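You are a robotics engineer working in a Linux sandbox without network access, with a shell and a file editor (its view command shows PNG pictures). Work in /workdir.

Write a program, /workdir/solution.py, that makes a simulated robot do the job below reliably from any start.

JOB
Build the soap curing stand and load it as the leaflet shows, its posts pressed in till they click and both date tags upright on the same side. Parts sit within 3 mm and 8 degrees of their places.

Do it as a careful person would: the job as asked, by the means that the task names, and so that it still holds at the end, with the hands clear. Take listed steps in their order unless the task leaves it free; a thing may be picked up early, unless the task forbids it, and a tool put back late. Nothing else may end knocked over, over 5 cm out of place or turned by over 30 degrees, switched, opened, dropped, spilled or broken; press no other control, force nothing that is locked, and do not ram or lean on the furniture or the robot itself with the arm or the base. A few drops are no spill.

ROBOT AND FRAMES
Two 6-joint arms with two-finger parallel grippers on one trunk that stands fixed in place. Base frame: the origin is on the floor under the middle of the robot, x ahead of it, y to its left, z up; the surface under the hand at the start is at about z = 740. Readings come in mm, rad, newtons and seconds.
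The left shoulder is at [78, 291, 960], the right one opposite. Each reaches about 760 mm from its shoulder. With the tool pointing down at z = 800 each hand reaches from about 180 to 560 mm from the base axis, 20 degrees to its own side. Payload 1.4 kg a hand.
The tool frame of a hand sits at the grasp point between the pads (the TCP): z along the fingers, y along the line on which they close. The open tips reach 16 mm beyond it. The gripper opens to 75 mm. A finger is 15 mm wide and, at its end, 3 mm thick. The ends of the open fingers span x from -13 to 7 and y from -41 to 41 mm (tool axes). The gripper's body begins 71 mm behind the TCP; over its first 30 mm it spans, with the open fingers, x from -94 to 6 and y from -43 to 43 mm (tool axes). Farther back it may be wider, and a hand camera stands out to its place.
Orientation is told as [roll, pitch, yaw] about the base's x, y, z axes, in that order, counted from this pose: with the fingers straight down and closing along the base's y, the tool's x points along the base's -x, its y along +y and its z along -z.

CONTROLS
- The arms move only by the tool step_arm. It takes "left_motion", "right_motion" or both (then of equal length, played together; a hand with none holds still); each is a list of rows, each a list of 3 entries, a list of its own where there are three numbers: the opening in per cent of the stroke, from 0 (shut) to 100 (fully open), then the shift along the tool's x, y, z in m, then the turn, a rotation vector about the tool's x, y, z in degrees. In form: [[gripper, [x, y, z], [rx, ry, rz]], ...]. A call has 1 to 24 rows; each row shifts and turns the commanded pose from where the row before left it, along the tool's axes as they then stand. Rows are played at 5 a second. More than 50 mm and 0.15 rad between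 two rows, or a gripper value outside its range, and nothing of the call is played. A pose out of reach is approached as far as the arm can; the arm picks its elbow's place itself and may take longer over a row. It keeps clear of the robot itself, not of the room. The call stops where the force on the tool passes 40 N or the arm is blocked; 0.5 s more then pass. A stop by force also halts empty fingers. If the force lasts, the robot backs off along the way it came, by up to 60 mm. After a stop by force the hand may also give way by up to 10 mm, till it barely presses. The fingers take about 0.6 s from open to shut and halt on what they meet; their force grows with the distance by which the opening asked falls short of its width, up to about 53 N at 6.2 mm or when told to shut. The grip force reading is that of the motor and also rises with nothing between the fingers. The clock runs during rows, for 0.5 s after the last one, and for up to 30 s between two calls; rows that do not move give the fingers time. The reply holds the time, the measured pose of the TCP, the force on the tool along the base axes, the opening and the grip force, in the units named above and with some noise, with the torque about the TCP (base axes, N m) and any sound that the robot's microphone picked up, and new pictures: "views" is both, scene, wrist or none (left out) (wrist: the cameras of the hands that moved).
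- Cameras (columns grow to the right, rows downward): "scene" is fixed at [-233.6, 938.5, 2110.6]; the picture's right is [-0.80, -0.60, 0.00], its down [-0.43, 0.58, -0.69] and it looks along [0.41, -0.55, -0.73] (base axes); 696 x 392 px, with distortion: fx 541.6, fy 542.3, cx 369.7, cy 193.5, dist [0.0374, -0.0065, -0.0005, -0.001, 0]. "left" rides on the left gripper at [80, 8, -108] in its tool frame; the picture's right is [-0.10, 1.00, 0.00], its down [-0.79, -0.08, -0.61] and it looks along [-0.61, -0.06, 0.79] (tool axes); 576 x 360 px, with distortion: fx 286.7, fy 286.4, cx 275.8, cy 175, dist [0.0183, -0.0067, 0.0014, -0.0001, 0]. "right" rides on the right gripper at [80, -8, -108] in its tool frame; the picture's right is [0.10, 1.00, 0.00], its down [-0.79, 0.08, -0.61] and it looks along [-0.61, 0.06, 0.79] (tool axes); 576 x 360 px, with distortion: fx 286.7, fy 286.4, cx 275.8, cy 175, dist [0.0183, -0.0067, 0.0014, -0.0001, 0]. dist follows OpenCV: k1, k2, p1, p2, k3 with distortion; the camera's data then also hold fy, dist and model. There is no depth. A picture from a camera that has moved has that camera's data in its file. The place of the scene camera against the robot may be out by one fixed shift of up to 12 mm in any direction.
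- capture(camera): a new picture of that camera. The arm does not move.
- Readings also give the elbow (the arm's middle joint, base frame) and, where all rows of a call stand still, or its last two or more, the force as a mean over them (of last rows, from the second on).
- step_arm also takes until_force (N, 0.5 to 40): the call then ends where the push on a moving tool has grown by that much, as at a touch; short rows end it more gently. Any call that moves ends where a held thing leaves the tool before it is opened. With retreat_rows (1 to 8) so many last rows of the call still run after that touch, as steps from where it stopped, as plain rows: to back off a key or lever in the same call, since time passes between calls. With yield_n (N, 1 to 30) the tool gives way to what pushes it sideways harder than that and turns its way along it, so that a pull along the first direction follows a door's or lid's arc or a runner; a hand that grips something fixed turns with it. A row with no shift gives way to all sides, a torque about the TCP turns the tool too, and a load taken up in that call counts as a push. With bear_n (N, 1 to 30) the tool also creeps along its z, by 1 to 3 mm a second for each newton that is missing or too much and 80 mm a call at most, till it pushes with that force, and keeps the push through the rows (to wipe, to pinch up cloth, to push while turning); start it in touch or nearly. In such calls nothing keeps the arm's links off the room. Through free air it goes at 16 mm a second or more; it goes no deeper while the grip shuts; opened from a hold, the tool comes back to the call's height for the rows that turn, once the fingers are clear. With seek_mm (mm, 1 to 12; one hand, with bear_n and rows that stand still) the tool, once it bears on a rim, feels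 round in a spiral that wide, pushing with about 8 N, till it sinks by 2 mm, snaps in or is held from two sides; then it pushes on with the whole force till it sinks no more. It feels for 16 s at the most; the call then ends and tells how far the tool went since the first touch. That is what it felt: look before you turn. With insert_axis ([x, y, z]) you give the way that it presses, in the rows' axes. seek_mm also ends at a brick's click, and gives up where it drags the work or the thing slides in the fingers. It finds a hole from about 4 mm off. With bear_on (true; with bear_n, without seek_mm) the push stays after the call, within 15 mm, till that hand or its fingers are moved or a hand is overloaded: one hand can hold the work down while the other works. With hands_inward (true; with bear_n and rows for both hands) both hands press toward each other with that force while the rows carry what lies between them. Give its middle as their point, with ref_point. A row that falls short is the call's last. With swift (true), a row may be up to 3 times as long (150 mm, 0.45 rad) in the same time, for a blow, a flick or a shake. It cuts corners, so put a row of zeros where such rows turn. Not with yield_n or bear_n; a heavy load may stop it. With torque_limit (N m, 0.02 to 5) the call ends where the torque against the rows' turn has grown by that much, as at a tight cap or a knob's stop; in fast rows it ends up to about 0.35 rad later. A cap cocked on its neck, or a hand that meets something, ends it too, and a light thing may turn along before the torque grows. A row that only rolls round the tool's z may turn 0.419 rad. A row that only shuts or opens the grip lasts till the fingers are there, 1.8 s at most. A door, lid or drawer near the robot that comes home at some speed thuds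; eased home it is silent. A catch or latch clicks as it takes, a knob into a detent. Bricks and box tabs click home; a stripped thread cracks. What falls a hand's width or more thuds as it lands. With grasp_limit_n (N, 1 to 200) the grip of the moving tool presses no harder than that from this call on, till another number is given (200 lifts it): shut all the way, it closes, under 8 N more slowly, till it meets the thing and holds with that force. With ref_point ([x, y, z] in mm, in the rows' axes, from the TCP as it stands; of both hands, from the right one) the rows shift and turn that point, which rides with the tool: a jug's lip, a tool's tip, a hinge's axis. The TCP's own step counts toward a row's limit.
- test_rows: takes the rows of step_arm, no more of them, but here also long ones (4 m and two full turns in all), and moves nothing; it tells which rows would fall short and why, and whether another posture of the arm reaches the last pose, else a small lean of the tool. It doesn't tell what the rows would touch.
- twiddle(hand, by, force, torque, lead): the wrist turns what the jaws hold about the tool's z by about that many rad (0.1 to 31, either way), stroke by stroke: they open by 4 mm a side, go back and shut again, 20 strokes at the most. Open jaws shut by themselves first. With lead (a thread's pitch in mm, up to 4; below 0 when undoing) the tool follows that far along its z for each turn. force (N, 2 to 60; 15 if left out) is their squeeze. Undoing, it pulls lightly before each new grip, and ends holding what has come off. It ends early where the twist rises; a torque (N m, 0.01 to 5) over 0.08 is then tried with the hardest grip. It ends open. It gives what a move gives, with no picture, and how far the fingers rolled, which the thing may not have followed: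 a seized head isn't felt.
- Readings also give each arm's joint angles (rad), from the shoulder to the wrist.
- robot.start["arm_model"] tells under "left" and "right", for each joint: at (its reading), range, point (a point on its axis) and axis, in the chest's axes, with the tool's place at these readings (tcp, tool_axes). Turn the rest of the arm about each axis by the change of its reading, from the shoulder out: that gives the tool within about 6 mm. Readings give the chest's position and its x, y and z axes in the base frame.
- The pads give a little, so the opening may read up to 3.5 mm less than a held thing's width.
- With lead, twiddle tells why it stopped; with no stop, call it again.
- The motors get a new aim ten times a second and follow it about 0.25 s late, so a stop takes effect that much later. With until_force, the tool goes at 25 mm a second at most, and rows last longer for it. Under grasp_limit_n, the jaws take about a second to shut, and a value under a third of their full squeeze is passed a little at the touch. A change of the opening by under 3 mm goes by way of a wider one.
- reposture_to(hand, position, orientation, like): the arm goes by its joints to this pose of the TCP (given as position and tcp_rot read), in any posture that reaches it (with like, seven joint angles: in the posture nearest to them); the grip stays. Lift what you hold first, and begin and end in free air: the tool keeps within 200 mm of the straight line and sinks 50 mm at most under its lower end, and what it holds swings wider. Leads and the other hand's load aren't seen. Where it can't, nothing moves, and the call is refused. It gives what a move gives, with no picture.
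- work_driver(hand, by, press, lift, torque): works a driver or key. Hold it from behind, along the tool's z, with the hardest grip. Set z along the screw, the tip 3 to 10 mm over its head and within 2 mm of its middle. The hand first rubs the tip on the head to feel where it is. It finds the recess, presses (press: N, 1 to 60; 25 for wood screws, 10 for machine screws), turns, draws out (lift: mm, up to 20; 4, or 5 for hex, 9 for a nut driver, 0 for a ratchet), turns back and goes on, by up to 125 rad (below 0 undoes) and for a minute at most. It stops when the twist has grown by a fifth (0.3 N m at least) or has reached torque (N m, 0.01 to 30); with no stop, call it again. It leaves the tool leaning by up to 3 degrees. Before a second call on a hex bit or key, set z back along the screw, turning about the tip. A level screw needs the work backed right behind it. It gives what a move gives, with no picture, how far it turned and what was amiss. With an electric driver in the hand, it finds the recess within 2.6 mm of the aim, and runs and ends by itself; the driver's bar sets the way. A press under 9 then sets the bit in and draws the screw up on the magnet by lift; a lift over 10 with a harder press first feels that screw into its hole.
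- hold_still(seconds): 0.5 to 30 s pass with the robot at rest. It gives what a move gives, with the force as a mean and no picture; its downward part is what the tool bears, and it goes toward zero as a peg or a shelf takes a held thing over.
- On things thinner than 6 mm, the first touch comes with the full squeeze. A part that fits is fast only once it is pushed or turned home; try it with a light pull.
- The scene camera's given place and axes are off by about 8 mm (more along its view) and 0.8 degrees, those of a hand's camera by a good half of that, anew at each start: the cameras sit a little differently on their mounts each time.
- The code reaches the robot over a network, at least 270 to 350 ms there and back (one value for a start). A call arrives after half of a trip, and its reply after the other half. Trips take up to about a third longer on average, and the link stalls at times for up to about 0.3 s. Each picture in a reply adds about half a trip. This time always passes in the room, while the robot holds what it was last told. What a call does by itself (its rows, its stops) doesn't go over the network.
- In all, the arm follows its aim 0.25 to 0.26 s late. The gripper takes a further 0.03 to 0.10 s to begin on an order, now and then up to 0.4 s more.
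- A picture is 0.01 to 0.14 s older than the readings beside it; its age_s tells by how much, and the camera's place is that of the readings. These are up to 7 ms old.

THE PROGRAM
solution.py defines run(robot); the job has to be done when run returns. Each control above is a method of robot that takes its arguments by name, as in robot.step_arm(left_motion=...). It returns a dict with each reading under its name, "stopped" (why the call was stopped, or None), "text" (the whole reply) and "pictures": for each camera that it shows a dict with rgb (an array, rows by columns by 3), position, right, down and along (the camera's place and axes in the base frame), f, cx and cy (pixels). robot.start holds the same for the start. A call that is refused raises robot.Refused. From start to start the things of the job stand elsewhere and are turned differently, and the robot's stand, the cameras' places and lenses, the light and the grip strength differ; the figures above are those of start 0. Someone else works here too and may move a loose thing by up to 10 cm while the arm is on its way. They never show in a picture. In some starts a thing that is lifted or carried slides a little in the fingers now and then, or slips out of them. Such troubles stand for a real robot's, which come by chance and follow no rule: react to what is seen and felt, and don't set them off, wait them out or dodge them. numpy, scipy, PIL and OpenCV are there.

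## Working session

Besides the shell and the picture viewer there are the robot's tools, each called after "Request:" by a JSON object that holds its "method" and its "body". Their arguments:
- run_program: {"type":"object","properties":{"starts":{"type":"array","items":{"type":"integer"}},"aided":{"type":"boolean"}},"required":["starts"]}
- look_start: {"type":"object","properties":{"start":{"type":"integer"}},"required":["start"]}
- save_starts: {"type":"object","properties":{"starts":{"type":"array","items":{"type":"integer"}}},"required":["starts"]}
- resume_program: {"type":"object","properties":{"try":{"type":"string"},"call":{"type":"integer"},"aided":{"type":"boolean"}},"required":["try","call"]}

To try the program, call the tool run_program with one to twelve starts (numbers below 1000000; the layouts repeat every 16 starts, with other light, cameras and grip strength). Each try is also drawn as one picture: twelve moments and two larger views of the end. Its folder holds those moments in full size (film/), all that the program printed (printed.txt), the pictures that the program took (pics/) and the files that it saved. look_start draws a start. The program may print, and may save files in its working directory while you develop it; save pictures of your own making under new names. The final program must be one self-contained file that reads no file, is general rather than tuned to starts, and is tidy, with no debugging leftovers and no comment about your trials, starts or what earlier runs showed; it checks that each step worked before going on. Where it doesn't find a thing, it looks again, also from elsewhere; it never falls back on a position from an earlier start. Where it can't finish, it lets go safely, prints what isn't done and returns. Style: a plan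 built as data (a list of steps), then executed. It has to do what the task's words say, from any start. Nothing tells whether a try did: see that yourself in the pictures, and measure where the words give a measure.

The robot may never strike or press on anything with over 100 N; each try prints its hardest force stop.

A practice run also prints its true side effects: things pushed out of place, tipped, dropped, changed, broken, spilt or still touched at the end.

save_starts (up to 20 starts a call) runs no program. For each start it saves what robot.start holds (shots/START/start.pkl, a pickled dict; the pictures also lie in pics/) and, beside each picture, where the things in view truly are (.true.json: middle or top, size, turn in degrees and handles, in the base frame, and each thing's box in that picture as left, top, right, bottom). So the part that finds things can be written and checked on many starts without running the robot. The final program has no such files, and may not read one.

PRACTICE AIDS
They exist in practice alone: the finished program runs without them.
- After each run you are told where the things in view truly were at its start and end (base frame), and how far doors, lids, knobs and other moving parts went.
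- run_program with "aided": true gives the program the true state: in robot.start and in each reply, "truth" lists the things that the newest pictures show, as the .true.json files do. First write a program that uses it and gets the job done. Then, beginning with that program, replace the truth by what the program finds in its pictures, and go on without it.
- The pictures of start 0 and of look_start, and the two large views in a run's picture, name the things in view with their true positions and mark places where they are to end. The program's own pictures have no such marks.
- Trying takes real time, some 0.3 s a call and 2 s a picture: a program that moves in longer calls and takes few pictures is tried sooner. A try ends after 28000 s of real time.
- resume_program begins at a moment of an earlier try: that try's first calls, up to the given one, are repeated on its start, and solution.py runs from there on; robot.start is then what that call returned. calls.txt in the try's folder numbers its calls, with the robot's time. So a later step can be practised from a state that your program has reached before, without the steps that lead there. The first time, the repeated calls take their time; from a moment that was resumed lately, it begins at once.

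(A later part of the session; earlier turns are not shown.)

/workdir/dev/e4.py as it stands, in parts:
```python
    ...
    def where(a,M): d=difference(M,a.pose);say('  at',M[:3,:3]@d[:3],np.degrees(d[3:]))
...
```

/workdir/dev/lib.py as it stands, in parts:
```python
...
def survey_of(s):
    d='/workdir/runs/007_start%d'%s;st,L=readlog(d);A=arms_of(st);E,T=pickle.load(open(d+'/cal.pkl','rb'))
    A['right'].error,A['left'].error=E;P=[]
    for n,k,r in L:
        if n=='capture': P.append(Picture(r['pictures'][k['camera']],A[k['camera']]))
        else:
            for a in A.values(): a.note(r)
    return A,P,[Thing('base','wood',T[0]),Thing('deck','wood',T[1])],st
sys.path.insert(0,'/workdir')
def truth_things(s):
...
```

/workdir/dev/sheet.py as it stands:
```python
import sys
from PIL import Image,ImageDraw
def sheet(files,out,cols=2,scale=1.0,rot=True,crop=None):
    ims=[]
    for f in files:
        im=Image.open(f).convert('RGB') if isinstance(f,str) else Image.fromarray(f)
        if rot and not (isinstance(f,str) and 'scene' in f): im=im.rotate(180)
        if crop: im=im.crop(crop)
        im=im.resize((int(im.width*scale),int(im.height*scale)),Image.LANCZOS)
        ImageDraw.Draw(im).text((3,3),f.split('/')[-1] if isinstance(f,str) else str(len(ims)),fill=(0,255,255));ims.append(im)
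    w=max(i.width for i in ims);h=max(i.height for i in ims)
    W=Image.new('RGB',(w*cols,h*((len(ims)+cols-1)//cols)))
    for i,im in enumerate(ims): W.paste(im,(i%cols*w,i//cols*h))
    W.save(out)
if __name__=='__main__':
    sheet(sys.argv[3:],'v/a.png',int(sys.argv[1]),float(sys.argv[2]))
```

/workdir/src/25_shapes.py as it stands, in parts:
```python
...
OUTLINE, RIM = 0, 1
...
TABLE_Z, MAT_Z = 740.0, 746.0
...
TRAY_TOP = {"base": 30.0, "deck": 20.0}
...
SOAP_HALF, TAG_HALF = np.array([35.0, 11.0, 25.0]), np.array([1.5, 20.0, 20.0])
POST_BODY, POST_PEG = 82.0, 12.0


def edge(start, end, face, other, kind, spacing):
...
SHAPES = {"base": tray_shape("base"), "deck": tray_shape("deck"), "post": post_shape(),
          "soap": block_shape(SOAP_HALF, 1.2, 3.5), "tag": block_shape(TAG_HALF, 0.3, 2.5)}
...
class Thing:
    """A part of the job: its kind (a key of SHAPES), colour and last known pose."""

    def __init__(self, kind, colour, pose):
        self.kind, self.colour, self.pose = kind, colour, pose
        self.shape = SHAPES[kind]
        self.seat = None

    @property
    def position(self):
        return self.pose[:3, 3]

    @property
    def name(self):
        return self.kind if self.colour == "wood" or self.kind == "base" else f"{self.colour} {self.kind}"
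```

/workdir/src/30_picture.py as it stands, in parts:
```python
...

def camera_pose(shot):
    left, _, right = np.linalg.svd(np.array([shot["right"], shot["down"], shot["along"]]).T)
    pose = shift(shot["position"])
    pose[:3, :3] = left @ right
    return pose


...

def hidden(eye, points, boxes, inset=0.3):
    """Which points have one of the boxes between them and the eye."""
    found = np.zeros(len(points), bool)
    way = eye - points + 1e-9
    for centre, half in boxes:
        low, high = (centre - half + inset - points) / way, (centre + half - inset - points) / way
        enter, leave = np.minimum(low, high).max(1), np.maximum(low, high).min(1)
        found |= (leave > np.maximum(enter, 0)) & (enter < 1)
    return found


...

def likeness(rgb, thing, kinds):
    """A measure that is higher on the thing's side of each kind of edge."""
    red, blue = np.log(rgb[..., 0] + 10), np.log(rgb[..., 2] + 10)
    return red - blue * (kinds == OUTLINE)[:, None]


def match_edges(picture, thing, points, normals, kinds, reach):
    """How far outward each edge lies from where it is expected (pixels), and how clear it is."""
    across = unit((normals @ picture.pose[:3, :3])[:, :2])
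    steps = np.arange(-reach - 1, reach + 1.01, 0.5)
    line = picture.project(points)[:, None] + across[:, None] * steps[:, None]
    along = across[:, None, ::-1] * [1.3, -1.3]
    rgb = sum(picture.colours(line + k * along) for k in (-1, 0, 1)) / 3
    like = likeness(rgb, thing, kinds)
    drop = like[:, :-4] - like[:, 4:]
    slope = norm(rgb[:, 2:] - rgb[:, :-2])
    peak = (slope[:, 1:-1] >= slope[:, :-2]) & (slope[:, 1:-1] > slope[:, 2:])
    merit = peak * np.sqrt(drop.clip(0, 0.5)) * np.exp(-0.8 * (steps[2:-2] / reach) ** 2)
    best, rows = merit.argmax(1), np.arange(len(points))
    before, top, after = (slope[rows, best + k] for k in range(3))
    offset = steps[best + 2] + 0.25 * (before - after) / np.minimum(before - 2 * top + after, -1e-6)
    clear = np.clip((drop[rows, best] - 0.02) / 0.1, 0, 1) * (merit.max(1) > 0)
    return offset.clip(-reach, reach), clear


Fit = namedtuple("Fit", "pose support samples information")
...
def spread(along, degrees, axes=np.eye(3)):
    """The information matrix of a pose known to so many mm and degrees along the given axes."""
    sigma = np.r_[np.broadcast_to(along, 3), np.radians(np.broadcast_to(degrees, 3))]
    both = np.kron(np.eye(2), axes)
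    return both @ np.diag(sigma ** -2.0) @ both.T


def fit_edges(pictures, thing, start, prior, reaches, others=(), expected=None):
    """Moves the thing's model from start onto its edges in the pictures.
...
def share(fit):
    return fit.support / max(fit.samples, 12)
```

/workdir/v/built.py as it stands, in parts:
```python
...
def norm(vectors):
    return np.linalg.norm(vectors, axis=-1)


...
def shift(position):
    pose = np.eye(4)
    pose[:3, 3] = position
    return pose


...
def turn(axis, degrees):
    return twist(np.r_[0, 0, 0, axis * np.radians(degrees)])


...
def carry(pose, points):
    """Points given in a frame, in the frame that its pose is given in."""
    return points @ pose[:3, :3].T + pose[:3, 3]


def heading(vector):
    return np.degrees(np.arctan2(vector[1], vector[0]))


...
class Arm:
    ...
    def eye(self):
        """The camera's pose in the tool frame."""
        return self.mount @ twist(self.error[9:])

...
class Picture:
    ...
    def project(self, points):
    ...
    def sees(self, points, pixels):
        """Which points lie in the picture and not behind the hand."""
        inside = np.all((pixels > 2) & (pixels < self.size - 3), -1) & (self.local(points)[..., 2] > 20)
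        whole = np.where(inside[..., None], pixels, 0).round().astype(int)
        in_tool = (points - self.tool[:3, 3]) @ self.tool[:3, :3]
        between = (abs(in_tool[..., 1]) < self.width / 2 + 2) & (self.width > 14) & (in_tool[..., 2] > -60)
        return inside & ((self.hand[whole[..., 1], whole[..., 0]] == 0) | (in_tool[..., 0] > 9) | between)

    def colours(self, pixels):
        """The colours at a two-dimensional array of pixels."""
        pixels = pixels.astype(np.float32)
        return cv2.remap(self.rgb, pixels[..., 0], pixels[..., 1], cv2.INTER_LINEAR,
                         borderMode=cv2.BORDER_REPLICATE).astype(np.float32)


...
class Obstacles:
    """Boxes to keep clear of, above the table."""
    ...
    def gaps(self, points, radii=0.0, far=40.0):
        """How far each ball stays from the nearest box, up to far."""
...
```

View /workdir/v/a.png

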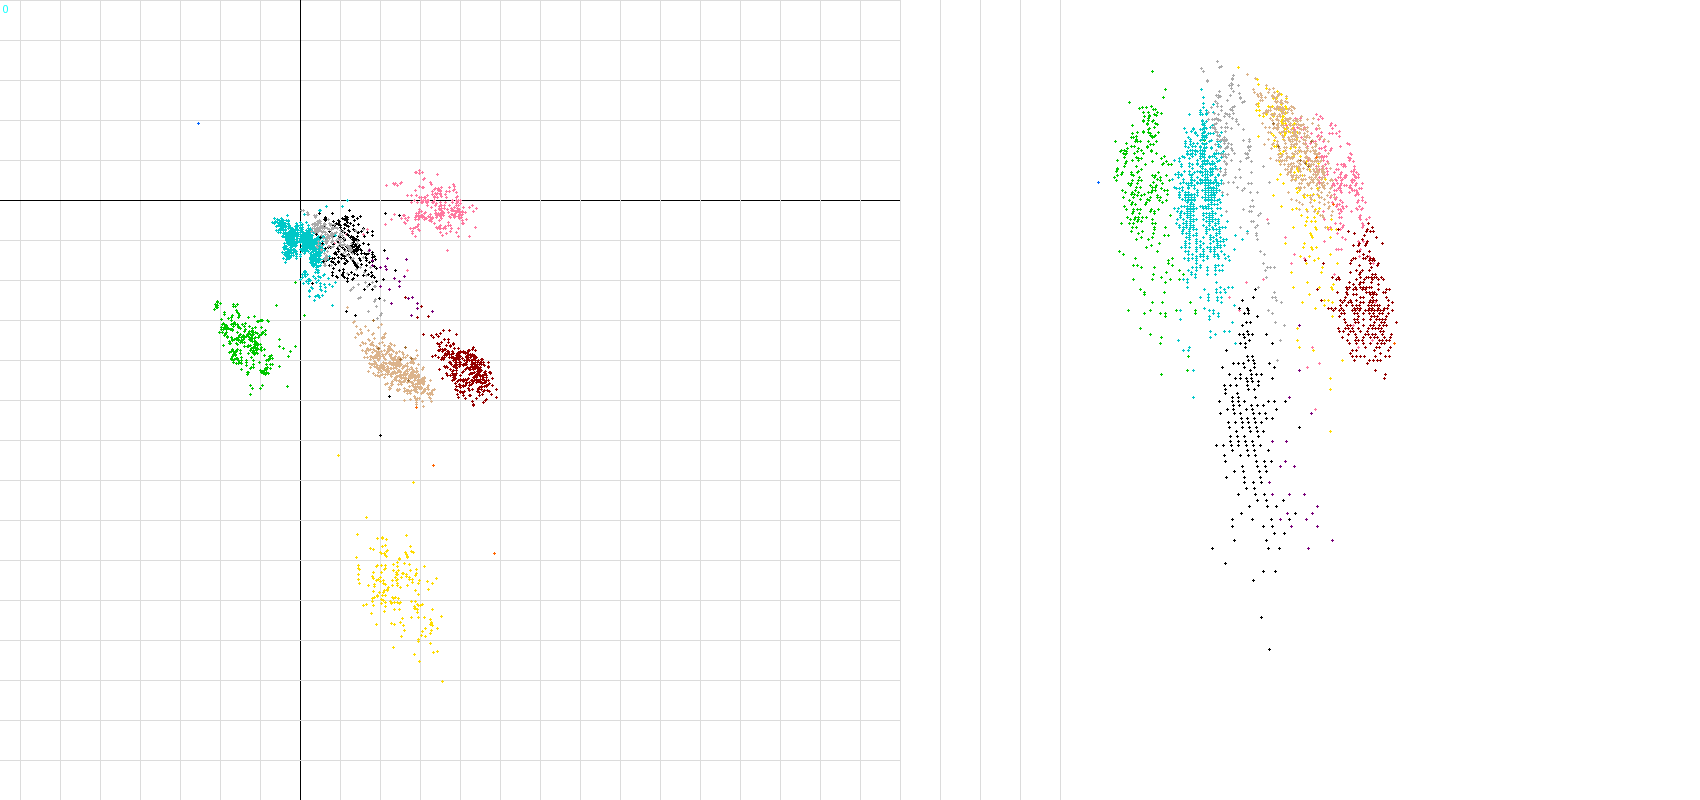

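```bash
cd /workdir; cat > dev/t4.py <<'EOF'
from lib import *
ims=[]
for s in map(int,sys.argv[1:]):
    A,P,T,st=survey_of(s);b=truth_things(s)[1]
    def mos(x0,ang,cell,u=(0,300),v=(-190,190)):
        uu,vv=np.meshgrid(np.arange(u[1],u[0],-cell),np.arange(v[1],v[0],-cell),indexing='ij')
        G=np.stack([b[0]+x0+uu*np.sin(np.radians(ang)),b[1]+vv,740+uu*np.cos(np.radians(ang))],-1);C=[]
        for p in P:
            px=p.project(G);c=p.colours(px);c[~(p.sees(G,px)&(p.hand[px[...,1].clip(0,359).astype(int),px[...,0].clip(0,575).astype(int)]==0))]=np.nan;C.append(c)
        return np.array(C)
    best=[]
    for x0 in range(76,96,3):
        for ang in range(20,50,3):
            C=mos(x0,ang,6,(30,250),(-130,130));L=np.log(C[...,0]+5)-np.log(C[...,2]+5)
            best.append((np.nanmean(np.nanstd(L,0)),x0,ang))
    print(s,sorted(best)[:3]);_,x0,ang=min(best)
    m=np.nan_to_num(np.nanmedian(mos(x0,ang,1.0,(-50,400),(-350,350)),0)).astype(np.uint8)
    for k in range(0,450,50): m[k,::4]=(0,255,255) if k!=400 else (255,0,0)
    for k in range(0,700,50): m[::4,k]=(0,255,255) if k!=350 else (255,0,0)
    ims.append(m)
sheet(ims,'v/a.png',2,1.0,rot=False)
EOF
python dev/t4.py 3 5 14 15 2>/dev/null
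```

```text
3 [(np.float32(0.047729004), 85, 29), (np.float32(0.05023609), 79, 32), (np.float32(0.050916493), 82, 29)]
5 [(np.float32(0.036614403), 85, 29), (np.float32(0.040364794), 79, 32), (np.float32(0.040574644), 76, 32)]
14 [(np.float32(0.06690448), 82, 29), (np.float32(0.06768658), 85, 29), (np.float32(0.06957084), 76, 32)]
15 [(np.float32(0.044617165), 82, 29), (np.float32(0.04497604), 76, 32), (np.float32(0.046214547), 85, 29)]
```

View /workdir/v/a.png

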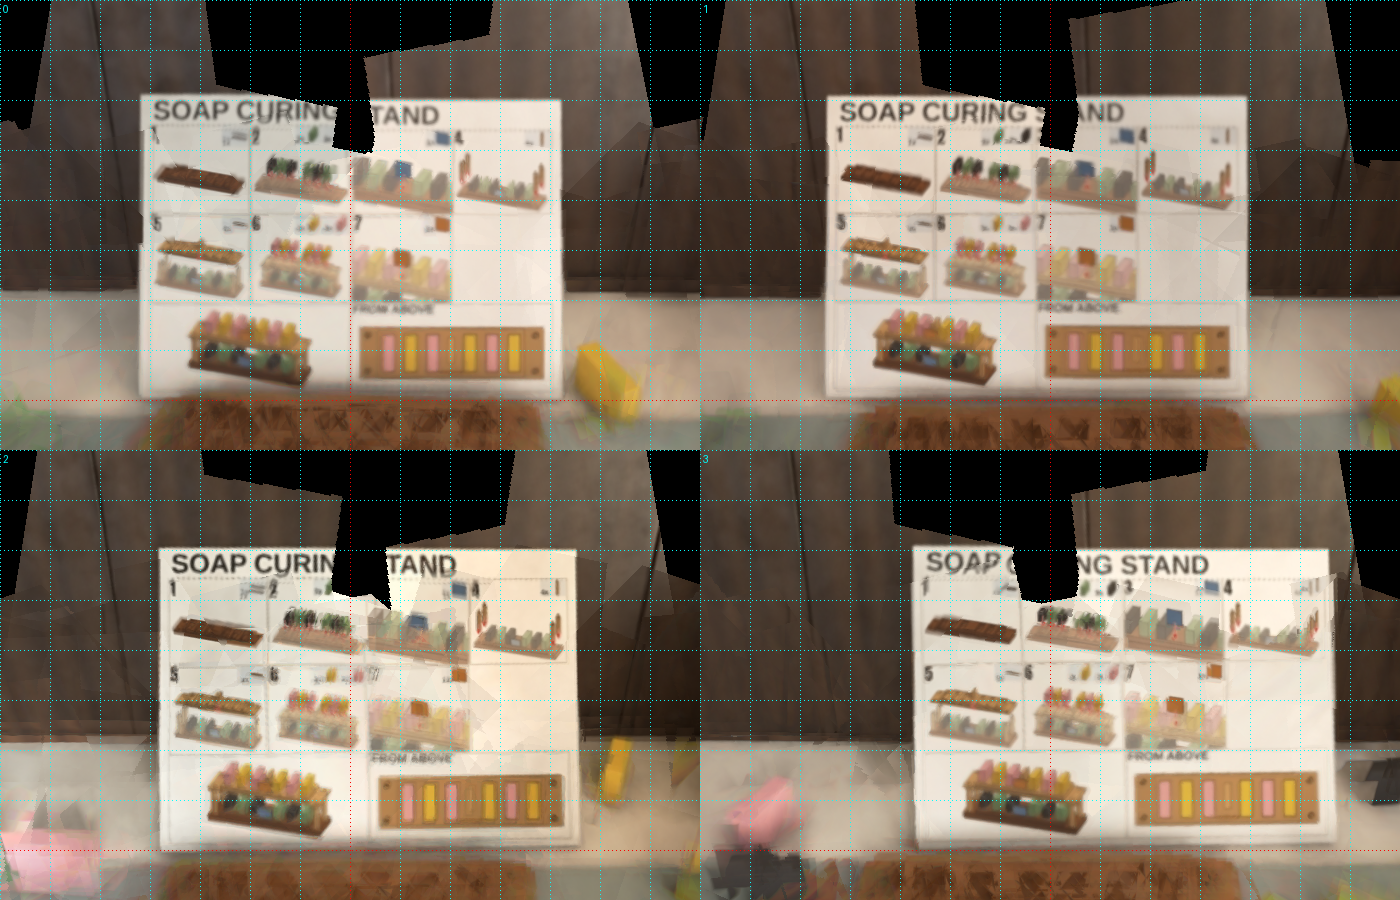

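```bash
cd /workdir; python - <<'EOF'
import re
s=open('src/30_picture.py').read()
old=s[s.index('def likeness('):s.index('def match_edges(')]
new='''def likeness(rgb, thing, kinds):
    """A measure that is higher on the thing's side of each kind of edge."""
    if thing.kind not in TRAY_TOP:
        return -unlike(rgb, thing.colour)
    red, blue = np.log(rgb[..., 0] + 10), np.log(rgb[..., 2] + 10)
    return red - blue * (kinds == OUTLINE)[:, None]


'''
s=s.replace(old,new)
s=s.replace('''    clear = np.clip((drop[rows, best] - 0.02) / 0.1, 0, 1) * (merit.max(1) > 0)
''','''    clear = np.clip((drop[rows, best] - 0.02) / 0.1, 0, 1) * (merit.max(1) > 0)
    if thing.kind not in TRAY_TOP:
        clear *= np.clip((like[rows, best] + 0.3) / 0.12, 0, 1)
''')
s=s.replace('''def camera_pose(shot):''','''# Logs of red over green and of green over blue, and the range of the log of green.
COLOURS = {"grey": (0.04, 0.12, 4.45, 9), "charcoal": (0.11, 0.12, 0, 4.1), "clay": (-0.13, 0.35, 4.0, 9),
           "rose": (0.34, 0.03, 4.1, 9), "honey": (0.25, 0.96, 4.0, 9), "blue": (-0.3, -0.2, 3.8, 9),
           "orange": (0.37, 0.66, 4.2, 9), "wood": (0.26, 0.42, 4.55, 9), "brown": (0.42, 0.42, 0, 4.7)}


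def unlike(rgb, colour):
    """How far colours are from a named one."""
    red, green, blue = np.moveaxis(np.log(rgb + 6.0), -1, 0)
    first, second, darkest, lightest = COLOURS[colour]
    shade = green - green.clip(darkest, lightest)
    return np.sqrt((red - green - first) ** 2 + 0.5 * (green - blue - second) ** 2 + 0.25 * shade ** 2)


COLOUR_CUBE = np.moveaxis(np.mgrid[2:256:4, 2:256:4, 2:256:4], 0, -1)
NEAREST_COLOUR = np.argmin([unlike(COLOUR_CUBE, colour) for colour in COLOURS], 0).astype(np.int8)
GREY, UNSEEN = 0, -1


def camera_pose(shot):''')
s=s.replace('''

def hidden(eye''','''
    def labels(self, points):
        """The number of the nearest named colour at each point, or UNSEEN."""
        pixels = self.project(points)
        seen = self.sees(points, pixels)
        columns, rows = pixels[seen].round().astype(int).T
        found = np.full(seen.shape, UNSEEN, np.int8)
        found[seen] = NEAREST_COLOUR[tuple((self.rgb[rows, columns] // 4).T)]
        return found


def hidden(eye''')
open('src/30_picture.py','w').write(s)
EOF
cat > src/45_search.py <<'EOF'
# ------------------------------------------------------------- the table and what is on it
# Lengths on the table count from the place that is meant for the base.

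TABLE_X, TABLE_Y, MAT_X, MAT_Y = (-257, 282), 600, (-222, 62), 436
LEAFLET_FOOT, LEAFLET_LEAN, LEAFLET_HALF = 82, 30, np.array([2.0, 210.0, 150.0])


def best_shift(pictures, borders, direction, shifts):
    """The shift at which pictures get darker across borders, each given as points and a step."""
    light = np.vstack([points - step for points, step in borders]) + shifts[:, None, None] * direction
    dark = np.vstack([points + step for points, step in borders]) + shifts[:, None, None] * direction
    total = np.zeros(len(shifts))
    for picture in pictures:
        pixels = picture.project(light), picture.project(dark)
        fall = np.log(picture.colours(pixels[0])[..., 2] + 6) - np.log(picture.colours(pixels[1])[..., 2] + 6)
        total += (fall.clip(-0.5, 0.5) * picture.sees(light, pixels[0]) * picture.sees(dark, pixels[1])).sum(1)
    return shifts[total.argmax()] * direction


class Table:
    """Where the table with its mat, the walls and the leaflet are."""

    def __init__(self, pictures, base):
        def line(start, end):
            return self.origin + np.linspace(start, end, 20)

        self.origin = np.r_[base.position[:2], TABLE_Z]
        shifts = np.arange(-160, 161, 2.0)
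        self.origin += best_shift(pictures, [(line((x, -450, 0), (x, 450, 0)), 4 * np.sign(x) * X)
                                             for x in TABLE_X], X, shifts)
        self.origin += best_shift(pictures, [(line((-200, y, z), (50, y, z)), 4 * side * Y) for y, z, side in
                                             ((-TABLE_Y, 0, -1), (-MAT_Y, 6, 1), (MAT_Y, 6, -1))], Y, shifts)
        board = shift(self.origin + LEAFLET_FOOT * X) @ turn(Y, LEAFLET_LEAN) @ shift(LEAFLET_HALF[2] * Z)
        sides = [(carry(board, np.linspace((0, side, 0), (0, side, 0.9), 20) * LEAFLET_HALF), 5 * side * Y)
                 for side in (-1, 1)]
        board = shift(best_shift(pictures, sides, Y, shifts)) @ board
        self.leaflet = (board @ shift(40 * X), LEAFLET_HALF + (40, 3, 3))
        self.fixtures = [self.leaflet, self.block(TABLE_X, (-900, 2000), (-60, 0)),
                         self.block(MAT_X, (-MAT_Y, MAT_Y), (-50, MAT_Z - TABLE_Z)),
                         self.block((TABLE_X[1], 600), (-900, 2000), (0, 900)),
                         self.block((-900, 600), (-900, -TABLE_Y), (0, 900)),
                         self.block(TABLE_X, (TABLE_Y + 30, 2000), (0, 80)),
                         (shift((0, 0, 450)), (155, 600, 455))]

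    def block(self, *ranges):
        ranges = np.array(ranges, float)
        return shift(self.origin + ranges.mean(1)), np.diff(ranges)[:, 0] / 2

    def inside(self, points, xs, half_width):
        """How far points lie inside a rectangle on the table."""
        x, y = np.moveaxis((points - self.origin)[..., :2], -1, 0)
        return np.minimum(np.minimum(x - xs[0], xs[1] - x), half_width - abs(y))

    def ground(self, points):
        return np.where(self.inside(points, MAT_X, MAT_Y) > 0, MAT_Z, TABLE_Z)


# The ways in which a thing can rest: its turn, the height of its middle and the yaws that differ.
STANCES = {"soap": [(np.eye(4), 25, 180), (turn(X, 90), 11, 180), (turn(Y, 90), 35, 180)],
           "tag": [(np.eye(4), 20, 180), (turn(Y, 90), 1.5, 90)],
           "post": [(np.eye(4), 56, 1), (turn(Y, 90), 9, 180)],
           "base": [(np.eye(4), 0, 180)], "deck": [(np.eye(4), 0, 180)]}
CELL = np.array([5.0, 5.0, 10.0])


class Search:
    """Finds things by the colours that several pictures agree on in a grid of space."""

    def __init__(self, pictures, table, centre, radius, top=850):
        self.pictures, self.table = pictures, table
        low = np.maximum(centre[:2] - radius, table.origin[:2] + (TABLE_X[0], -TABLE_Y))
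        high = np.minimum(centre[:2] + radius, table.origin[:2] + (TABLE_X[1], TABLE_Y + 100))
        self.grid = np.moveaxis(np.mgrid[low[0]:high[0]:CELL[0], low[1]:high[1]:CELL[1],
                                         TABLE_Z + 6:top:CELL[2]], 0, -1).astype(np.float32)
        self.votes = np.zeros((len(COLOURS),) + self.grid.shape[:3], np.float32)
        for picture in pictures:
            labels = picture.labels(self.grid)
            weight = np.minimum(1, (380 / norm(self.grid - picture.pose[:3, 3])) ** 3)
            for number, votes in enumerate(self.votes):
                votes += weight * (labels == number)

    def guesses(self, kind, colour):
        """Scores for the thing's middle in each cell, for each of its stances and yaws."""
        own, grey = self.votes[list(COLOURS).index(colour)], self.votes[GREY]
        filled = own / (own + 2 * grey + 0.4 * (self.votes.sum(0) - own - grey) + 0.2)
        pad = np.ceil(200 / CELL if kind in TRAY_TOP else 70 / CELL).astype(int)
        padded = np.pad(filled, np.c_[pad, pad])
        centre, half = max(SHAPES[kind].boxes, key=lambda box: box[1].prod())
        corners = np.array(list(itertools.product((-1, 0, 1), repeat=3)))
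        inner = centre + corners * np.maximum(half - 5, 0)
        outer = (inner + corners * 14)[abs(corners).sum(1) % 3 > 0]

        def mean(points):
            cells = np.unique((points / CELL).round().astype(int), axis=0) + pad
            return sum(padded[x:, y:, z:][tuple(slice(n) for n in filled.shape)] for x, y, z in cells) / len(cells)

        for stance, height, yaws in STANCES[kind]:
            lift = self.grid[..., 2] - self.table.ground(self.grid) - height
            unlikely = np.clip((abs(lift) - 5) / 40, 0, 0.25) + 9 * (lift < -6)
            for yaw in range(0, yaws, 6 if kind in TRAY_TOP else 15):
                pose = turn(Z, yaw) @ stance
                around = carry(pose, outer)
                score = mean(carry(pose, inner)) - 0.7 * mean(around[around[:, 2] > -height]) - unlikely
                yield pose, height, score.max(2), score.argmax(2)

    def find(self, kind, colour, count, others):
        """Up to count things of a kind and colour that are not among the others, best first."""
        poses, heights, scores, layers = (np.array(part) for part in zip(*self.guesses(kind, colour)))
        plan, found = self.grid[:, :, 0, :2], []
        for other in others:
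            if other.colour == colour:
                scores[:, other.covers(self.grid[:, :, 0], 6) & (other.kind in TRAY_TOP or other.kind == kind)] -= 0.5
        while scores.max() > 0.12 and len(found) < count + 2:
            peak = np.unravel_index(scores.max(0).argmax(), plan.shape[:2])
            near = norm(plan - plan[peak]) < 25
            local = np.where(near, scores, -9).reshape(len(poses), -1)
            fits = []
            for k in np.argsort(-local.max(1))[:8]:
                cell = np.unravel_index(local[k].argmax(), plan.shape[:2])
                position = self.grid[cell][layers[k][cell]].astype(float)
                resting = self.table.ground(position) + heights[k]
                position[2] = resting if position[2] < resting + 9 else position[2]
                thing = Thing(kind, colour, shift(position) @ poses[k])
                fits.append(refit(self.pictures, thing, spread((12, 12, 3), (5, 5, 20)), (9, 6, 4, 3, 2), others))
            fit = max(fits, key=lambda fit: fit.support * share(fit))
            thing.pose = fit.pose
            scores[:, norm(plan - plan[peak]) < 12] = -9
            if share(fit) > 0.3 and all(norm(thing.position - other.position) > 20 for _, other in found):
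                found.append((fit, thing))
                scores[:, thing.covers(self.grid[:, :, 0], 8)] = -9
        return sorted(found, key=lambda entry: -share(entry[0]))[:count]


def refit(pictures, thing, prior, reaches, others):
    """Fits a thing from its last known pose, in the pictures that show it best."""
    def worth(picture):
        points = carry(thing.pose, thing.shape.edges[::7, :3])
        return picture.sees(points, picture.project(points)).mean() / norm(thing.position - picture.pose[:3, 3])

    near = [other for other in others if other is not thing and
            (other.kind in TRAY_TOP or norm(other.position - thing.position) < 160)]
    return fit_edges(sorted(pictures, key=worth)[-6:], thing, thing.pose, prior, reaches, near)
EOF
python - <<'EOF'
s=open('/workdir/src/25_shapes.py').read()
s=s.replace('''    @property
    def name(self):
        return self.kind if self.colour == "wood" or self.kind == "base" else f"{self.colour} {self.kind}"
''','''    @property
    def name(self):
        return f"{self.colour} {self.kind}" if self.kind in ("soap", "tag") else self.kind

    def covers(self, points, margin):
        """Which points lie above or below the thing, or within a margin of it."""
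        corners = np.vstack([centre + half * CORNERS for centre, half in self.shape.boxes])
        middle, size, yaw = cv2.minAreaRect(carry(self.pose, corners)[:, :2].astype(np.float32))
        local = (points[..., :2] - middle) @ turn(Z, yaw)[:2, :2]
        return np.all(abs(local) < np.array(size) / 2 + margin, -1)
''')
s=s.replace('''POST_BODY, POST_PEG = 82.0, 12.0
''','''POST_BODY, POST_PEG = 82.0, 12.0
CORNERS = np.array(list(itertools.product((-1, 1), repeat=3)))
''')
open('/workdir/src/25_shapes.py','w').write(s)
s=open('/workdir/dev/lib.py').read().replace("Thing('base','wood'","Thing('base','brown'")
open('/workdir/dev/lib.py','w').write(s)
EOF
cat > dev/t5.py <<'EOF'
from lib import *
cv2.setNumThreads(1)
def err(x,t):
    d=x.position-t.position
    if x.kind=='post': return d,np.degrees(np.arccos(abs(x.pose[2,2]))),0
    k=1 if x.kind=='soap' and t.tilt!=90 else 0
    return d,(heading(x.pose[:3,k])-heading(t.pose[:3,k])+90)%180-90,np.degrees(np.arccos(abs(x.pose[2,:3]).max()))-t.tilt%90
for s in map(int,sys.argv[1:]):
    A,P,T,st=survey_of(s);TT,b=truth_things(s);t0=time.process_time()
    tab=Table(P,T[0]);print('==',s,'table',(tab.origin-b)[:2],'leaflet',tab.leaflet[0][1,3]-b[1],round(time.process_time()-t0,1),end=' ')
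    S=Search(P,tab,tab.origin,700);print(round(time.process_time()-t0,1));O=list(T);F=[]
    for kind,c,n in (('post','wood',4),('soap','honey',3),('soap','rose',3),('soap','clay',3),('soap','charcoal',3),('tag','blue',1),('tag','orange',1)):
        f=S.find(kind,c,n,O);O+=[x for _,x in f];F+=f
        if len(f)<n: print('  MISSING',c,kind)
    sh=[]
    for f0,x in F:
        f=refit(P,x,spread((5,5,3),(5,5,8)),(4,3,2,2),O);x.pose=f.pose
        t=min((t for t in TT if t.colour==x.colour),key=lambda t:norm(t.position-x.position));d,a,ti=err(x,t);sh.append(round(share(f),2))
        if norm(d)>4.5 or abs(a)>4 or abs(ti)>4 or share(f)<.5: print('  %-14s'%x.name,t.position,'err',d,'%.1f %.1f'%(a,ti),'share %.2f %.2f n%d'%(share(f0),share(f),f.samples))
    print('  cpu',round(time.process_time()-t0,1),'shares',min(sh),np.median(sh))
    pickle.dump((tab,[(x.kind,x.colour,x.pose) for x in O]),open('v/things%d.pkl'%s,'wb'))
EOF
(python dev/t5.py 2 3 5 6 8 > v/o1.txt 2>&1 &  python dev/t5.py 9 12 13 14 15 > v/o2.txt 2>&1; wait); cat v/o1.txt v/o2.txt
```

```text
Still running in the background as job /tmp/bash_jobs.1000/3807975fce8a (pid 2970).
```

```bash
cd /workdir; cat v/o1.txt v/o2.txt; top -bn1 | head -12
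```

```text
top - 04:26:48 up  1:27,  0 users,  load average: 2.01, 1.77, 1.02
Tasks: 86 total, 3 running, 83 sleep, 0 d-sleep, 0 stopped, 0 zombie
%Cpu(s):100.0 us,  0.0 sy,  0.0 ni,  0.0 id,  0.0 wa,  0.0 hi,  0.0 si,  0.0 st 
MiB Mem :   3984.8 total,   3508.8 free,    534.6 used,    130.9 buff/cache     
MiB Swap:      0.0 total,      0.0 free,      0.0 used.   3450.1 avail Mem 

  PID USER      PR  NI    VIRT    RES    SHR S  %CPU  %MEM     TIME+ COMMAND
 2977 agent     20   0  433152 152000  37792 R  99.2   3.7  10:00.03 python3.13
 2978 agent     20   0  433008 150672  37620 R  99.2   3.7   9:57.06 python3.13
    1 root      10 -10   65512  13184  10096 S   0.0   0.3   0:16.26 process_a+
    2 root      20   0       0      0      0 S   0.0   0.0   0:00.00 kthreadd
    3 root      20   0       0      0      0 S   0.0   0.0   0:00.00 pool_work+
```

```bash
cd /workdir; kill -- -$(cat /tmp/bash_jobs.1000/3807975fce8a/pid); cat > dev/t6.py <<'EOF'
from lib import *
cv2.setNumThreads(1)
s=int(sys.argv[1]);A,P,T,st=survey_of(s);TT,b=truth_things(s);t0=time.process_time()
tab=Table(P,T[0]);print('==',s,'table',(tab.origin-b)[:2],'leaflet',tab.leaflet[0][1,3]-b[1],round(time.process_time()-t0,1),end=' ')
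S=Search(P,tab,tab.origin,700);print(round(time.process_time()-t0,1));ims=[]
for kind,c,n in (('post','wood',4),('soap','honey',3),('soap','rose',3),('soap','clay',3),('soap','charcoal',3),('tag','blue',1),('tag','orange',1)):
    sc=np.max([g[2] for g in S.guesses(kind,c)],0);print(c,sc.max(),round(time.process_time()-t0,1))
    im=np.dstack([sc.clip(0,1)*400,sc.clip(0,1)*400,(sc>.12)*120]).clip(0,255).astype(np.uint8)
    for t in TT:
        if t.colour==c: i,j=((t.position-S.grid[0,0,0])/5).round().astype(int)[:2];im[i,j]=(255,0,0)
    ims.append(im)
sheet(ims,'v/a.png',2,3)
EOF
timeout 100 python dev/t6.py 5
```

```text
== 5 table [1.26 1.87] leaflet 13.866459223431306 0.1 0.8
wood 0.7479132413864136 0.9
honey 0.7106989622116089 1.2
rose 0.7372000217437744 1.5
clay 0.7740742564201355 1.8
charcoal 0.7962296009063721 2.1
blue 0.3884720802307129 2.2
orange 0.5557620525360107 2.3
```

View /workdir/v/a.png

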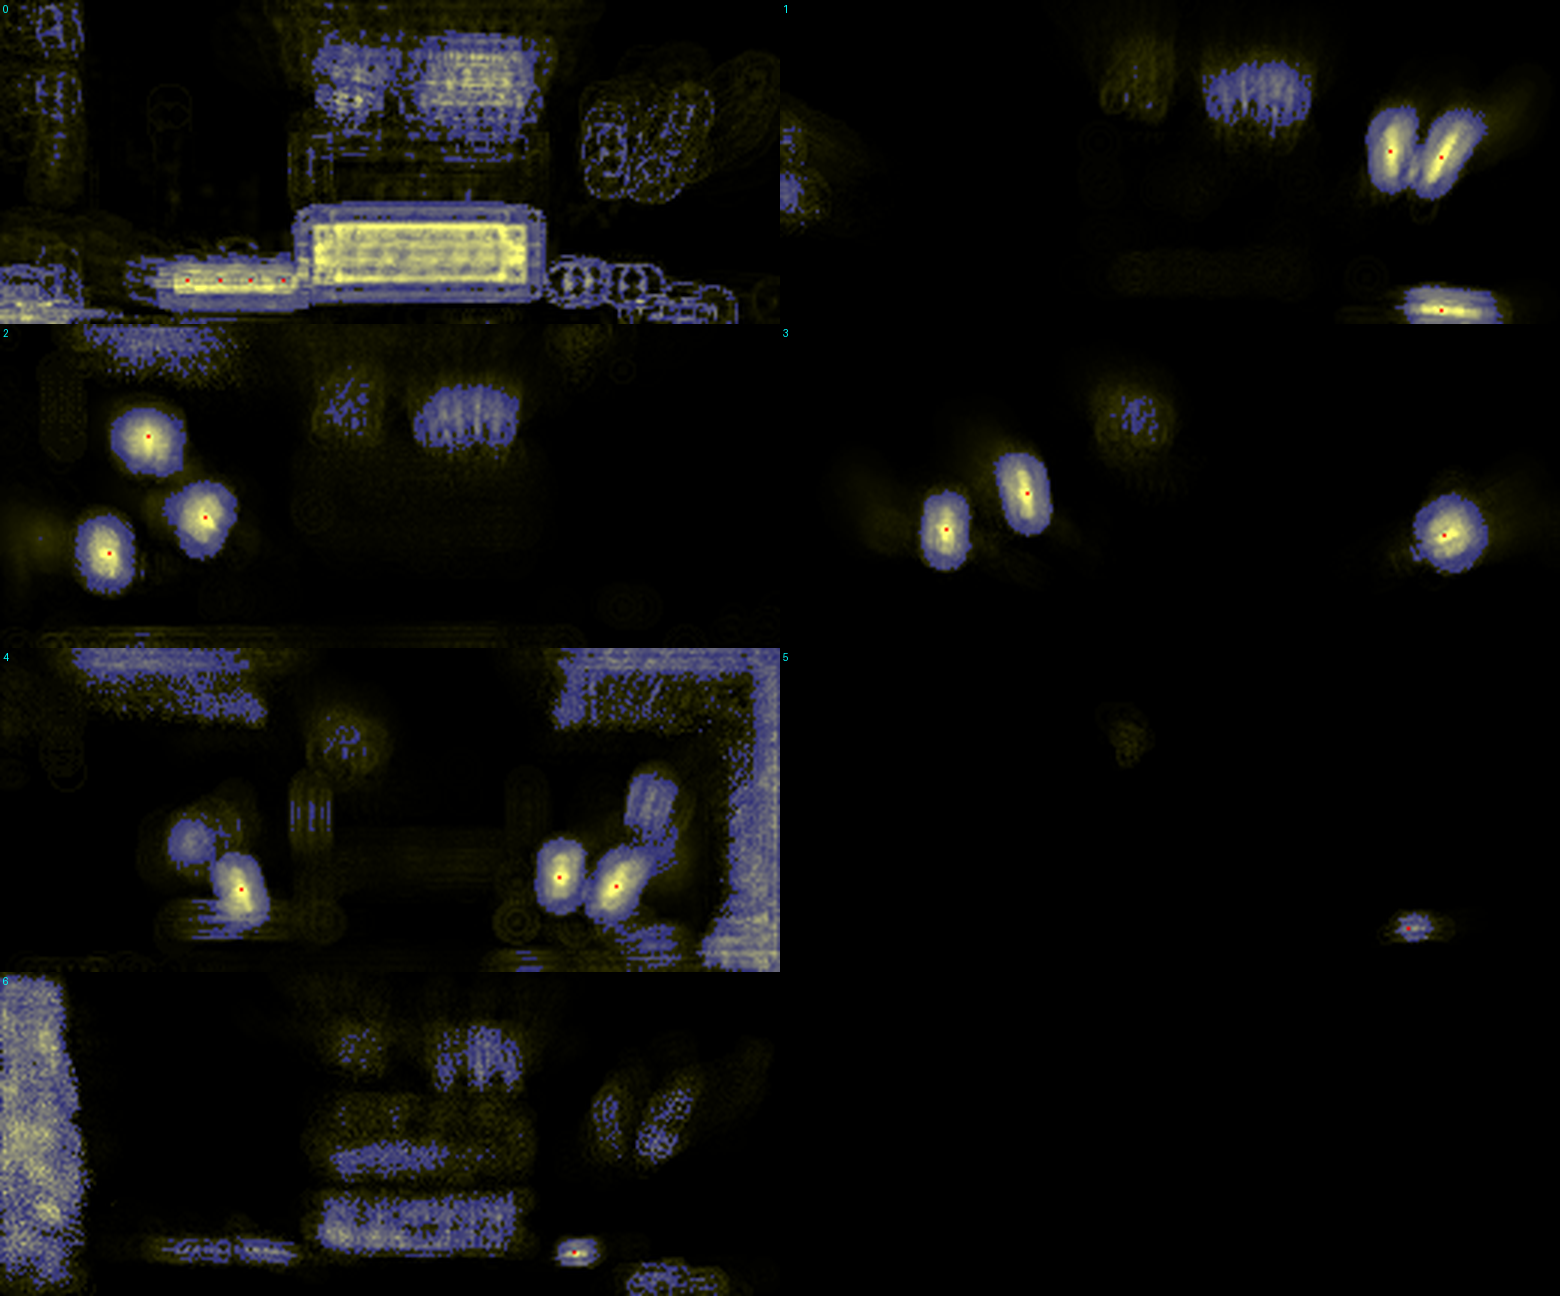

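```bash
cd /workdir; python - <<'EOF'
s=open('src/45_search.py').read()
s=s.replace('''    def guesses(self, kind, colour):''','''    def guesses(self, kind, colour, others, stances):''')
s=s.replace('''        pad = np.ceil(200''','''        some = filled > 0.05
        known = Obstacles(others, [self.table.leaflet] + self.table.holders)
        filled[some] *= known.gaps(self.grid[some], far=6.0) > 4
        pad = np.ceil(200''')
s=s.replace("for stance, height, yaws in STANCES[kind]:","for stance, height, yaws in STANCES[kind][stances]:")
a=s.index('    def find(self');b=s.index('def refit(')
s=s[:a]+'''    def find(self, kind, colour, count, others, stances=slice(None)):
        """Up to count things of a kind and colour that are not among the others, with their fits."""
        poses, heights, scores, layers = (np.array(part) for part in zip(*self.guesses(kind, colour, others, stances)))
        floor, found = self.grid[:, :, 0], []
        for _ in range(count + 3):
            if scores.max() < 0.12 or sum(share(fit) > 0.6 for fit, _ in found) >= count:
                break
            distance = norm(floor - floor[np.unravel_index(scores.max(0).argmax(), floor.shape[:2])])
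            local = np.where(distance < 25, scores, -9).reshape(len(poses), -1)
            fits = []
            for k in np.argsort(-local.max(1))[:6]:
                cell = np.unravel_index(local[k].argmax(), floor.shape[:2])
                position = self.grid[cell][layers[k][cell]].astype(float)
                resting = self.table.ground(position) + heights[k]
                position[2] = resting if position[2] < resting + 9 else position[2]
                thing = Thing(kind, colour, shift(position) @ poses[k])
                fits.append(refit(self.pictures, thing, spread((12, 12, 3), (5, 5, 20)), (9, 6, 4, 3, 2), others))
            fit = max(fits, key=lambda fit: fit.support * share(fit))
            thing.pose = fit.pose
            scores[:, distance < 18] = -9
            if share(fit) > 0.3 and all(norm(thing.position - other.position) > 20 for _, other in found):
                found.append((fit, thing))
                scores[:, thing.covers(floor, 12)] = -9
        return sorted(found, key=lambda entry: -share(entry[0]))[:count]


'''+s[b:]
s=s.replace('''        self.fixtures = [self.leaflet, self.block(TABLE_X''','''        self.holders = []
        self.fixtures = [self.leaflet, self.block(TABLE_X''')
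open('src/45_search.py','w').write(s)
s=open('dev/t5.py').read().replace("f=S.find(kind,c,n,O)","f=S.find(kind,c,n,O,slice(None if kind=='soap' else 1))")
open('dev/t5.py','w').write(s)
EOF
(timeout 300 python -u dev/t5.py 2 3 5 6 8 > v/o1.txt 2>&1 &  timeout 300 python -u dev/t5.py 9 12 13 14 15 > v/o2.txt 2>&1; wait); cat v/o1.txt v/o2.txt
```

```text
== 2 table [ 1.09 -0.97] leaflet 11.03112748958867 0.1 0.9
  MISSING wood post
  MISSING orange tag
  honey soap     [ 477. -691.  765.] err [-1.7  -4.83 -0.76] 0.5 0.6 share 0.46 0.46 n341
  honey soap     [ 483. -449.  771.] err [-2.7  -1.46  1.68] -0.3 0.9 share 0.44 0.44 n418
  honey soap     [ 324. -671.  769.] err [-2.53 -6.4  -1.48] -1.0 0.2 share 0.41 0.42 n362
  rose soap      [623. 177. 751.] err [ 2.59 -1.98 -0.39] 68.6 6.8 share 0.53 0.52 n444
  clay soap      [ 628. -638.  751.] err [-2.   -3.63 -0.39] -84.5 0.7 share 0.48 0.47 n379
  clay soap      [641.  50. 751.] err [-2.79 -1.    2.13] -2.0 0.1 share 0.44 0.45 n415
  clay soap      [320. -74. 771.] err [-0.94  0.44  2.18] -0.9 2.1 share 0.37 0.37 n444
  blue tag       [ 348. -572.  766.] err [-2.94 -1.99  0.87] -1.1 1.6 share 0.33 0.34 n372
  cpu 7.0 shares 0.34 0.47
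== 3 table [0.58 0.56] leaflet -3.4411578850480566 0.1 0.9
  MISSING wood post
  MISSING blue tag
  clay soap      [ 296. -281.  765.] err [-3.06 -0.36  1.37] -0.2 0.4 share 0.47 0.47 n366
  clay soap      [436. 225. 771.] err [-0.65  0.93  1.12] -0.5 1.0 share 0.36 0.37 n426
  charcoal soap  [ 568. -501.  771.] err [-2.96 -1.94 -0.78] -0.6 0.8 share 0.41 0.41 n413
  orange tag     [ 348. -332.  766.] err [-3.11 -0.53  0.71] -0.1 2.8 share 0.34 0.33 n372
  cpu 7.3 shares 0.33 0.51
== 5 table [1.26 1.87] leaflet 13.866459223431306 0.1 0.9
  MISSING wood post
  post           [348. 263. 802.] err [-1.94 -0.37  1.16] 1.5 0.0 share 0.33 0.32 n557
  honey soap     [ 300. -526.  765.] err [-0.1  -3.71 -1.28] -0.1 1.0 share 0.43 0.43 n327
  rose soap      [630. 329. 751.] err [-2.44  1.79 -0.31] -0.5 2.0 share 0.46 0.45 n406
  clay soap      [535. 167. 771.] err [-3.5  -1.02  1.46] 0.6 1.2 share 0.49 0.48 n444
  blue tag       [ 348. -472.  766.] err [ 0.3  -3.86 -1.21] 0.1 0.9 share 0.34 0.30 n371
  cpu 7.3 shares 0.3 0.52
== 6 table [-1.84 -3.16] leaflet -1.1578211750244805 0.1 1.0
  MISSING wood post
  MISSING blue tag
  rose soap      [585.  99. 751.] err [-2.57 -2.27  1.55] 80.5 1.2 share 0.46 0.46 n415
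  rose soap      [641. 149. 765.] err [-4.6  -3.    1.48] -2.6 1.2 share 0.41 0.47 n365
  clay soap      [ 378. -379.  771.] err [-2.09 -1.28  0.77] -0.3 1.0 share 0.48 0.49 n434
  clay soap      [445. 171. 771.] err [-0.75  0.63 -0.51] -0.1 0.5 share 0.32 0.32 n426
  orange tag     [ 298. -432.  766.] err [-2.93 -0.5   3.36] -0.1 0.5 share 0.43 0.39 n341
  cpu 6.8 shares 0.32 0.61
== 8 table [ 1.49 -1.19] leaflet 4.808760924098962 0.1 0.9
  MISSING wood post
  MISSING charcoal soap
  MISSING blue tag
  rose soap      [485. 242. 771.] err [-1.86  0.77  1.79] -0.1 1.5 share 0.46 0.47 n385
  rose soap      [703. 198. 765.] err [-1.3   2.35 -0.86] 1.8 2.0 share 0.42 0.49 n365
  clay soap      [ 486. -481.  771.] err [ 1.25 -0.68 -0.03] 0.3 0.4 share 0.44 0.44 n350
  orange tag     [ 398. -382.  766.] err [ 0.84 -0.71  0.05] 0.7 1.4 share 0.48 0.47 n372
  cpu 7.2 shares 0.44 0.525
== 9 table [-2.27  0.38] leaflet 0.37541041516830376 0.1 0.9
  MISSING wood post
  MISSING honey soap
  post           [398. 313. 802.] err [-1.73  1.12  1.76] 1.6 0.0 share 0.31 0.30 n592
  honey soap     [ 662. -370.  769.] err [ 0.11 -0.01 -2.09] 0.3 0.1 share 0.50 0.50 n433
  honey soap     [ 497. -511.  770.] err [-0.72 -3.48 -2.86] -0.0 -0.3 share 0.31 0.33 n432
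  rose soap      [434. 450. 765.] err [-2.15  4.97 -0.69] 0.1 1.3 share 0.57 0.57 n286
  clay soap      [592. 152. 771.] err [-1.62  1.81 -1.17] -0.3 1.5 share 0.40 0.40 n432
  clay soap      [530. 352. 771.] err [-0.66  2.52 -0.27] -0.6 3.1 share 0.38 0.37 n362
  blue tag       [ 398. -422.  766.] err [-1.84 -1.84 -1.02] 0.3 0.4 share 0.37 0.37 n371
  orange tag     [ 398. -332.  766.] err [-2.27  0.05  0.33] 0.3 1.7 share 0.47 0.47 n372
  cpu 6.9 shares 0.3 0.5349999999999999
== 12 table [-1.83  0.26] leaflet 26.259439248089052 0.1 0.9
  MISSING wood post
  MISSING honey soap
  MISSING blue tag
  post           [398. 213. 802.] err [-0.23  1.24  0.78] 0.7 0.0 share 0.31 0.31 n588
  honey soap     [ 591. -407.  771.] err [-1.9  -0.52 -0.03] 0.1 1.0 share 0.52 0.48 n427
  honey soap     [ 624. -639.  751.] err [-1.59 -3.21 -0.23] 1.3 1.1 share 0.40 0.44 n287
  rose soap      [568. 332. 765.] err [-2.18  0.78  1.97] -0.8 0.9 share 0.45 0.48 n345
  clay soap      [612.  54. 771.] err [-1.08  0.44 -0.73] -0.1 0.9 share 0.42 0.41 n426
  orange tag     [ 398. -432.  766.] err [-2.27 -0.26 -1.18] -0.6 0.6 share 0.30 0.29 n372
  cpu 7.2 shares 0.29 0.54
== 13 table [-2.85 -0.44] leaflet 11.557848742813732 0.1 0.9
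  MISSING wood post
  MISSING honey soap
  MISSING rose soap
  MISSING blue tag
  honey soap     [ 495. -451.  771.] err [-1.89 -1.05  0.94] 1.4 1.6 share 0.43 0.46 n378
  rose soap      [395. 430. 765.] err [-2.65  2.91 -0.61] 0.0 1.6 share 0.46 0.45 n363
  clay soap      [453. 167. 771.] err [-2.52 -0.16 -0.76] 0.2 0.6 share 0.44 0.44 n443
  clay soap      [ 407. -458.  771.] err [-0.89 -2.   -0.35] 0.2 0.6 share 0.38 0.39 n369
  charcoal soap  [545. 389. 751.] err [-3.51  0.88 -0.62] 0.5 3.0 share 0.47 0.44 n370
  orange tag     [ 298. -332.  766.] err [-2.75  0.49 -0.26] -0.0 7.7 share 0.34 0.32 n372
  cpu 7.1 shares 0.32 0.46
== 14 table [-5.01 -0.67] leaflet -18.67415858104242 0.1 1.0
  MISSING wood post
  MISSING charcoal soap
  MISSING blue tag
  honey soap     [ 665. -306.  765.] err [-4.75  1.19  0.08] -0.2 0.7 share 0.50 0.49 n444
  rose soap      [530. 255. 771.] err [-4.26 -1.16  1.23] 0.2 1.6 share 0.65 0.65 n422
  rose soap      [427. 343. 771.] err [-2.69 -0.29 -0.18] 0.7 0.9 share 0.38 0.44 n361
  rose soap      [452. 430. 769.] err [-2.98  0.97 -2.08] -0.1 -1.7 share 0.34 0.47 n316
  clay soap      [ 405. -343.  771.] err [-1.53 -1.88 -0.7 ] 0.3 1.4 share 0.40 0.40 n413
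  clay soap      [555. 347. 770.] err [-3.3  -0.77  1.24] -1.7 0.9 share 0.39 0.39 n402
  orange tag     [ 298. -282.  766.] err [-1.81 -1.26  2.41] 0.7 0.8 share 0.42 0.39 n370
  cpu 6.9 shares 0.39 0.49
== 15 table [-1.25  1.17] leaflet -74.82513496237675 0.1 1.0
  MISSING wood post
  honey soap     [ 517. -501.  771.] err [-1.91 -1.58  1.45] -0.1 1.7 share 0.51 0.49 n404
  rose soap      [640.  67. 765.] err [-3.93 -2.66  1.56] 1.6 2.7 share 0.36 0.46 n344
  clay soap      [591. 204. 771.] err [ 1.37  0.8  -1.44] 1.7 1.7 share 0.46 0.46 n422
  clay soap      [425.  62. 771.] err [ 0.39 -0.43 -2.17] 1.0 0.6 share 0.33 0.33 n434
  charcoal soap  [559.  41. 771.] err [-1.3  -1.21  0.6 ] 0.5 0.6 share 0.47 0.48 n419
  blue tag       [ 348. -572.  766.] err [-2.4  -1.45  0.1 ] -1.1 1.7 share 0.36 0.31 n364
  orange tag     [ 348. -482.  766.] err [-1.51 -2.01 -0.69] 0.6 1.4 share 0.41 0.37 n341
  cpu 7.0 shares 0.31 0.495
```

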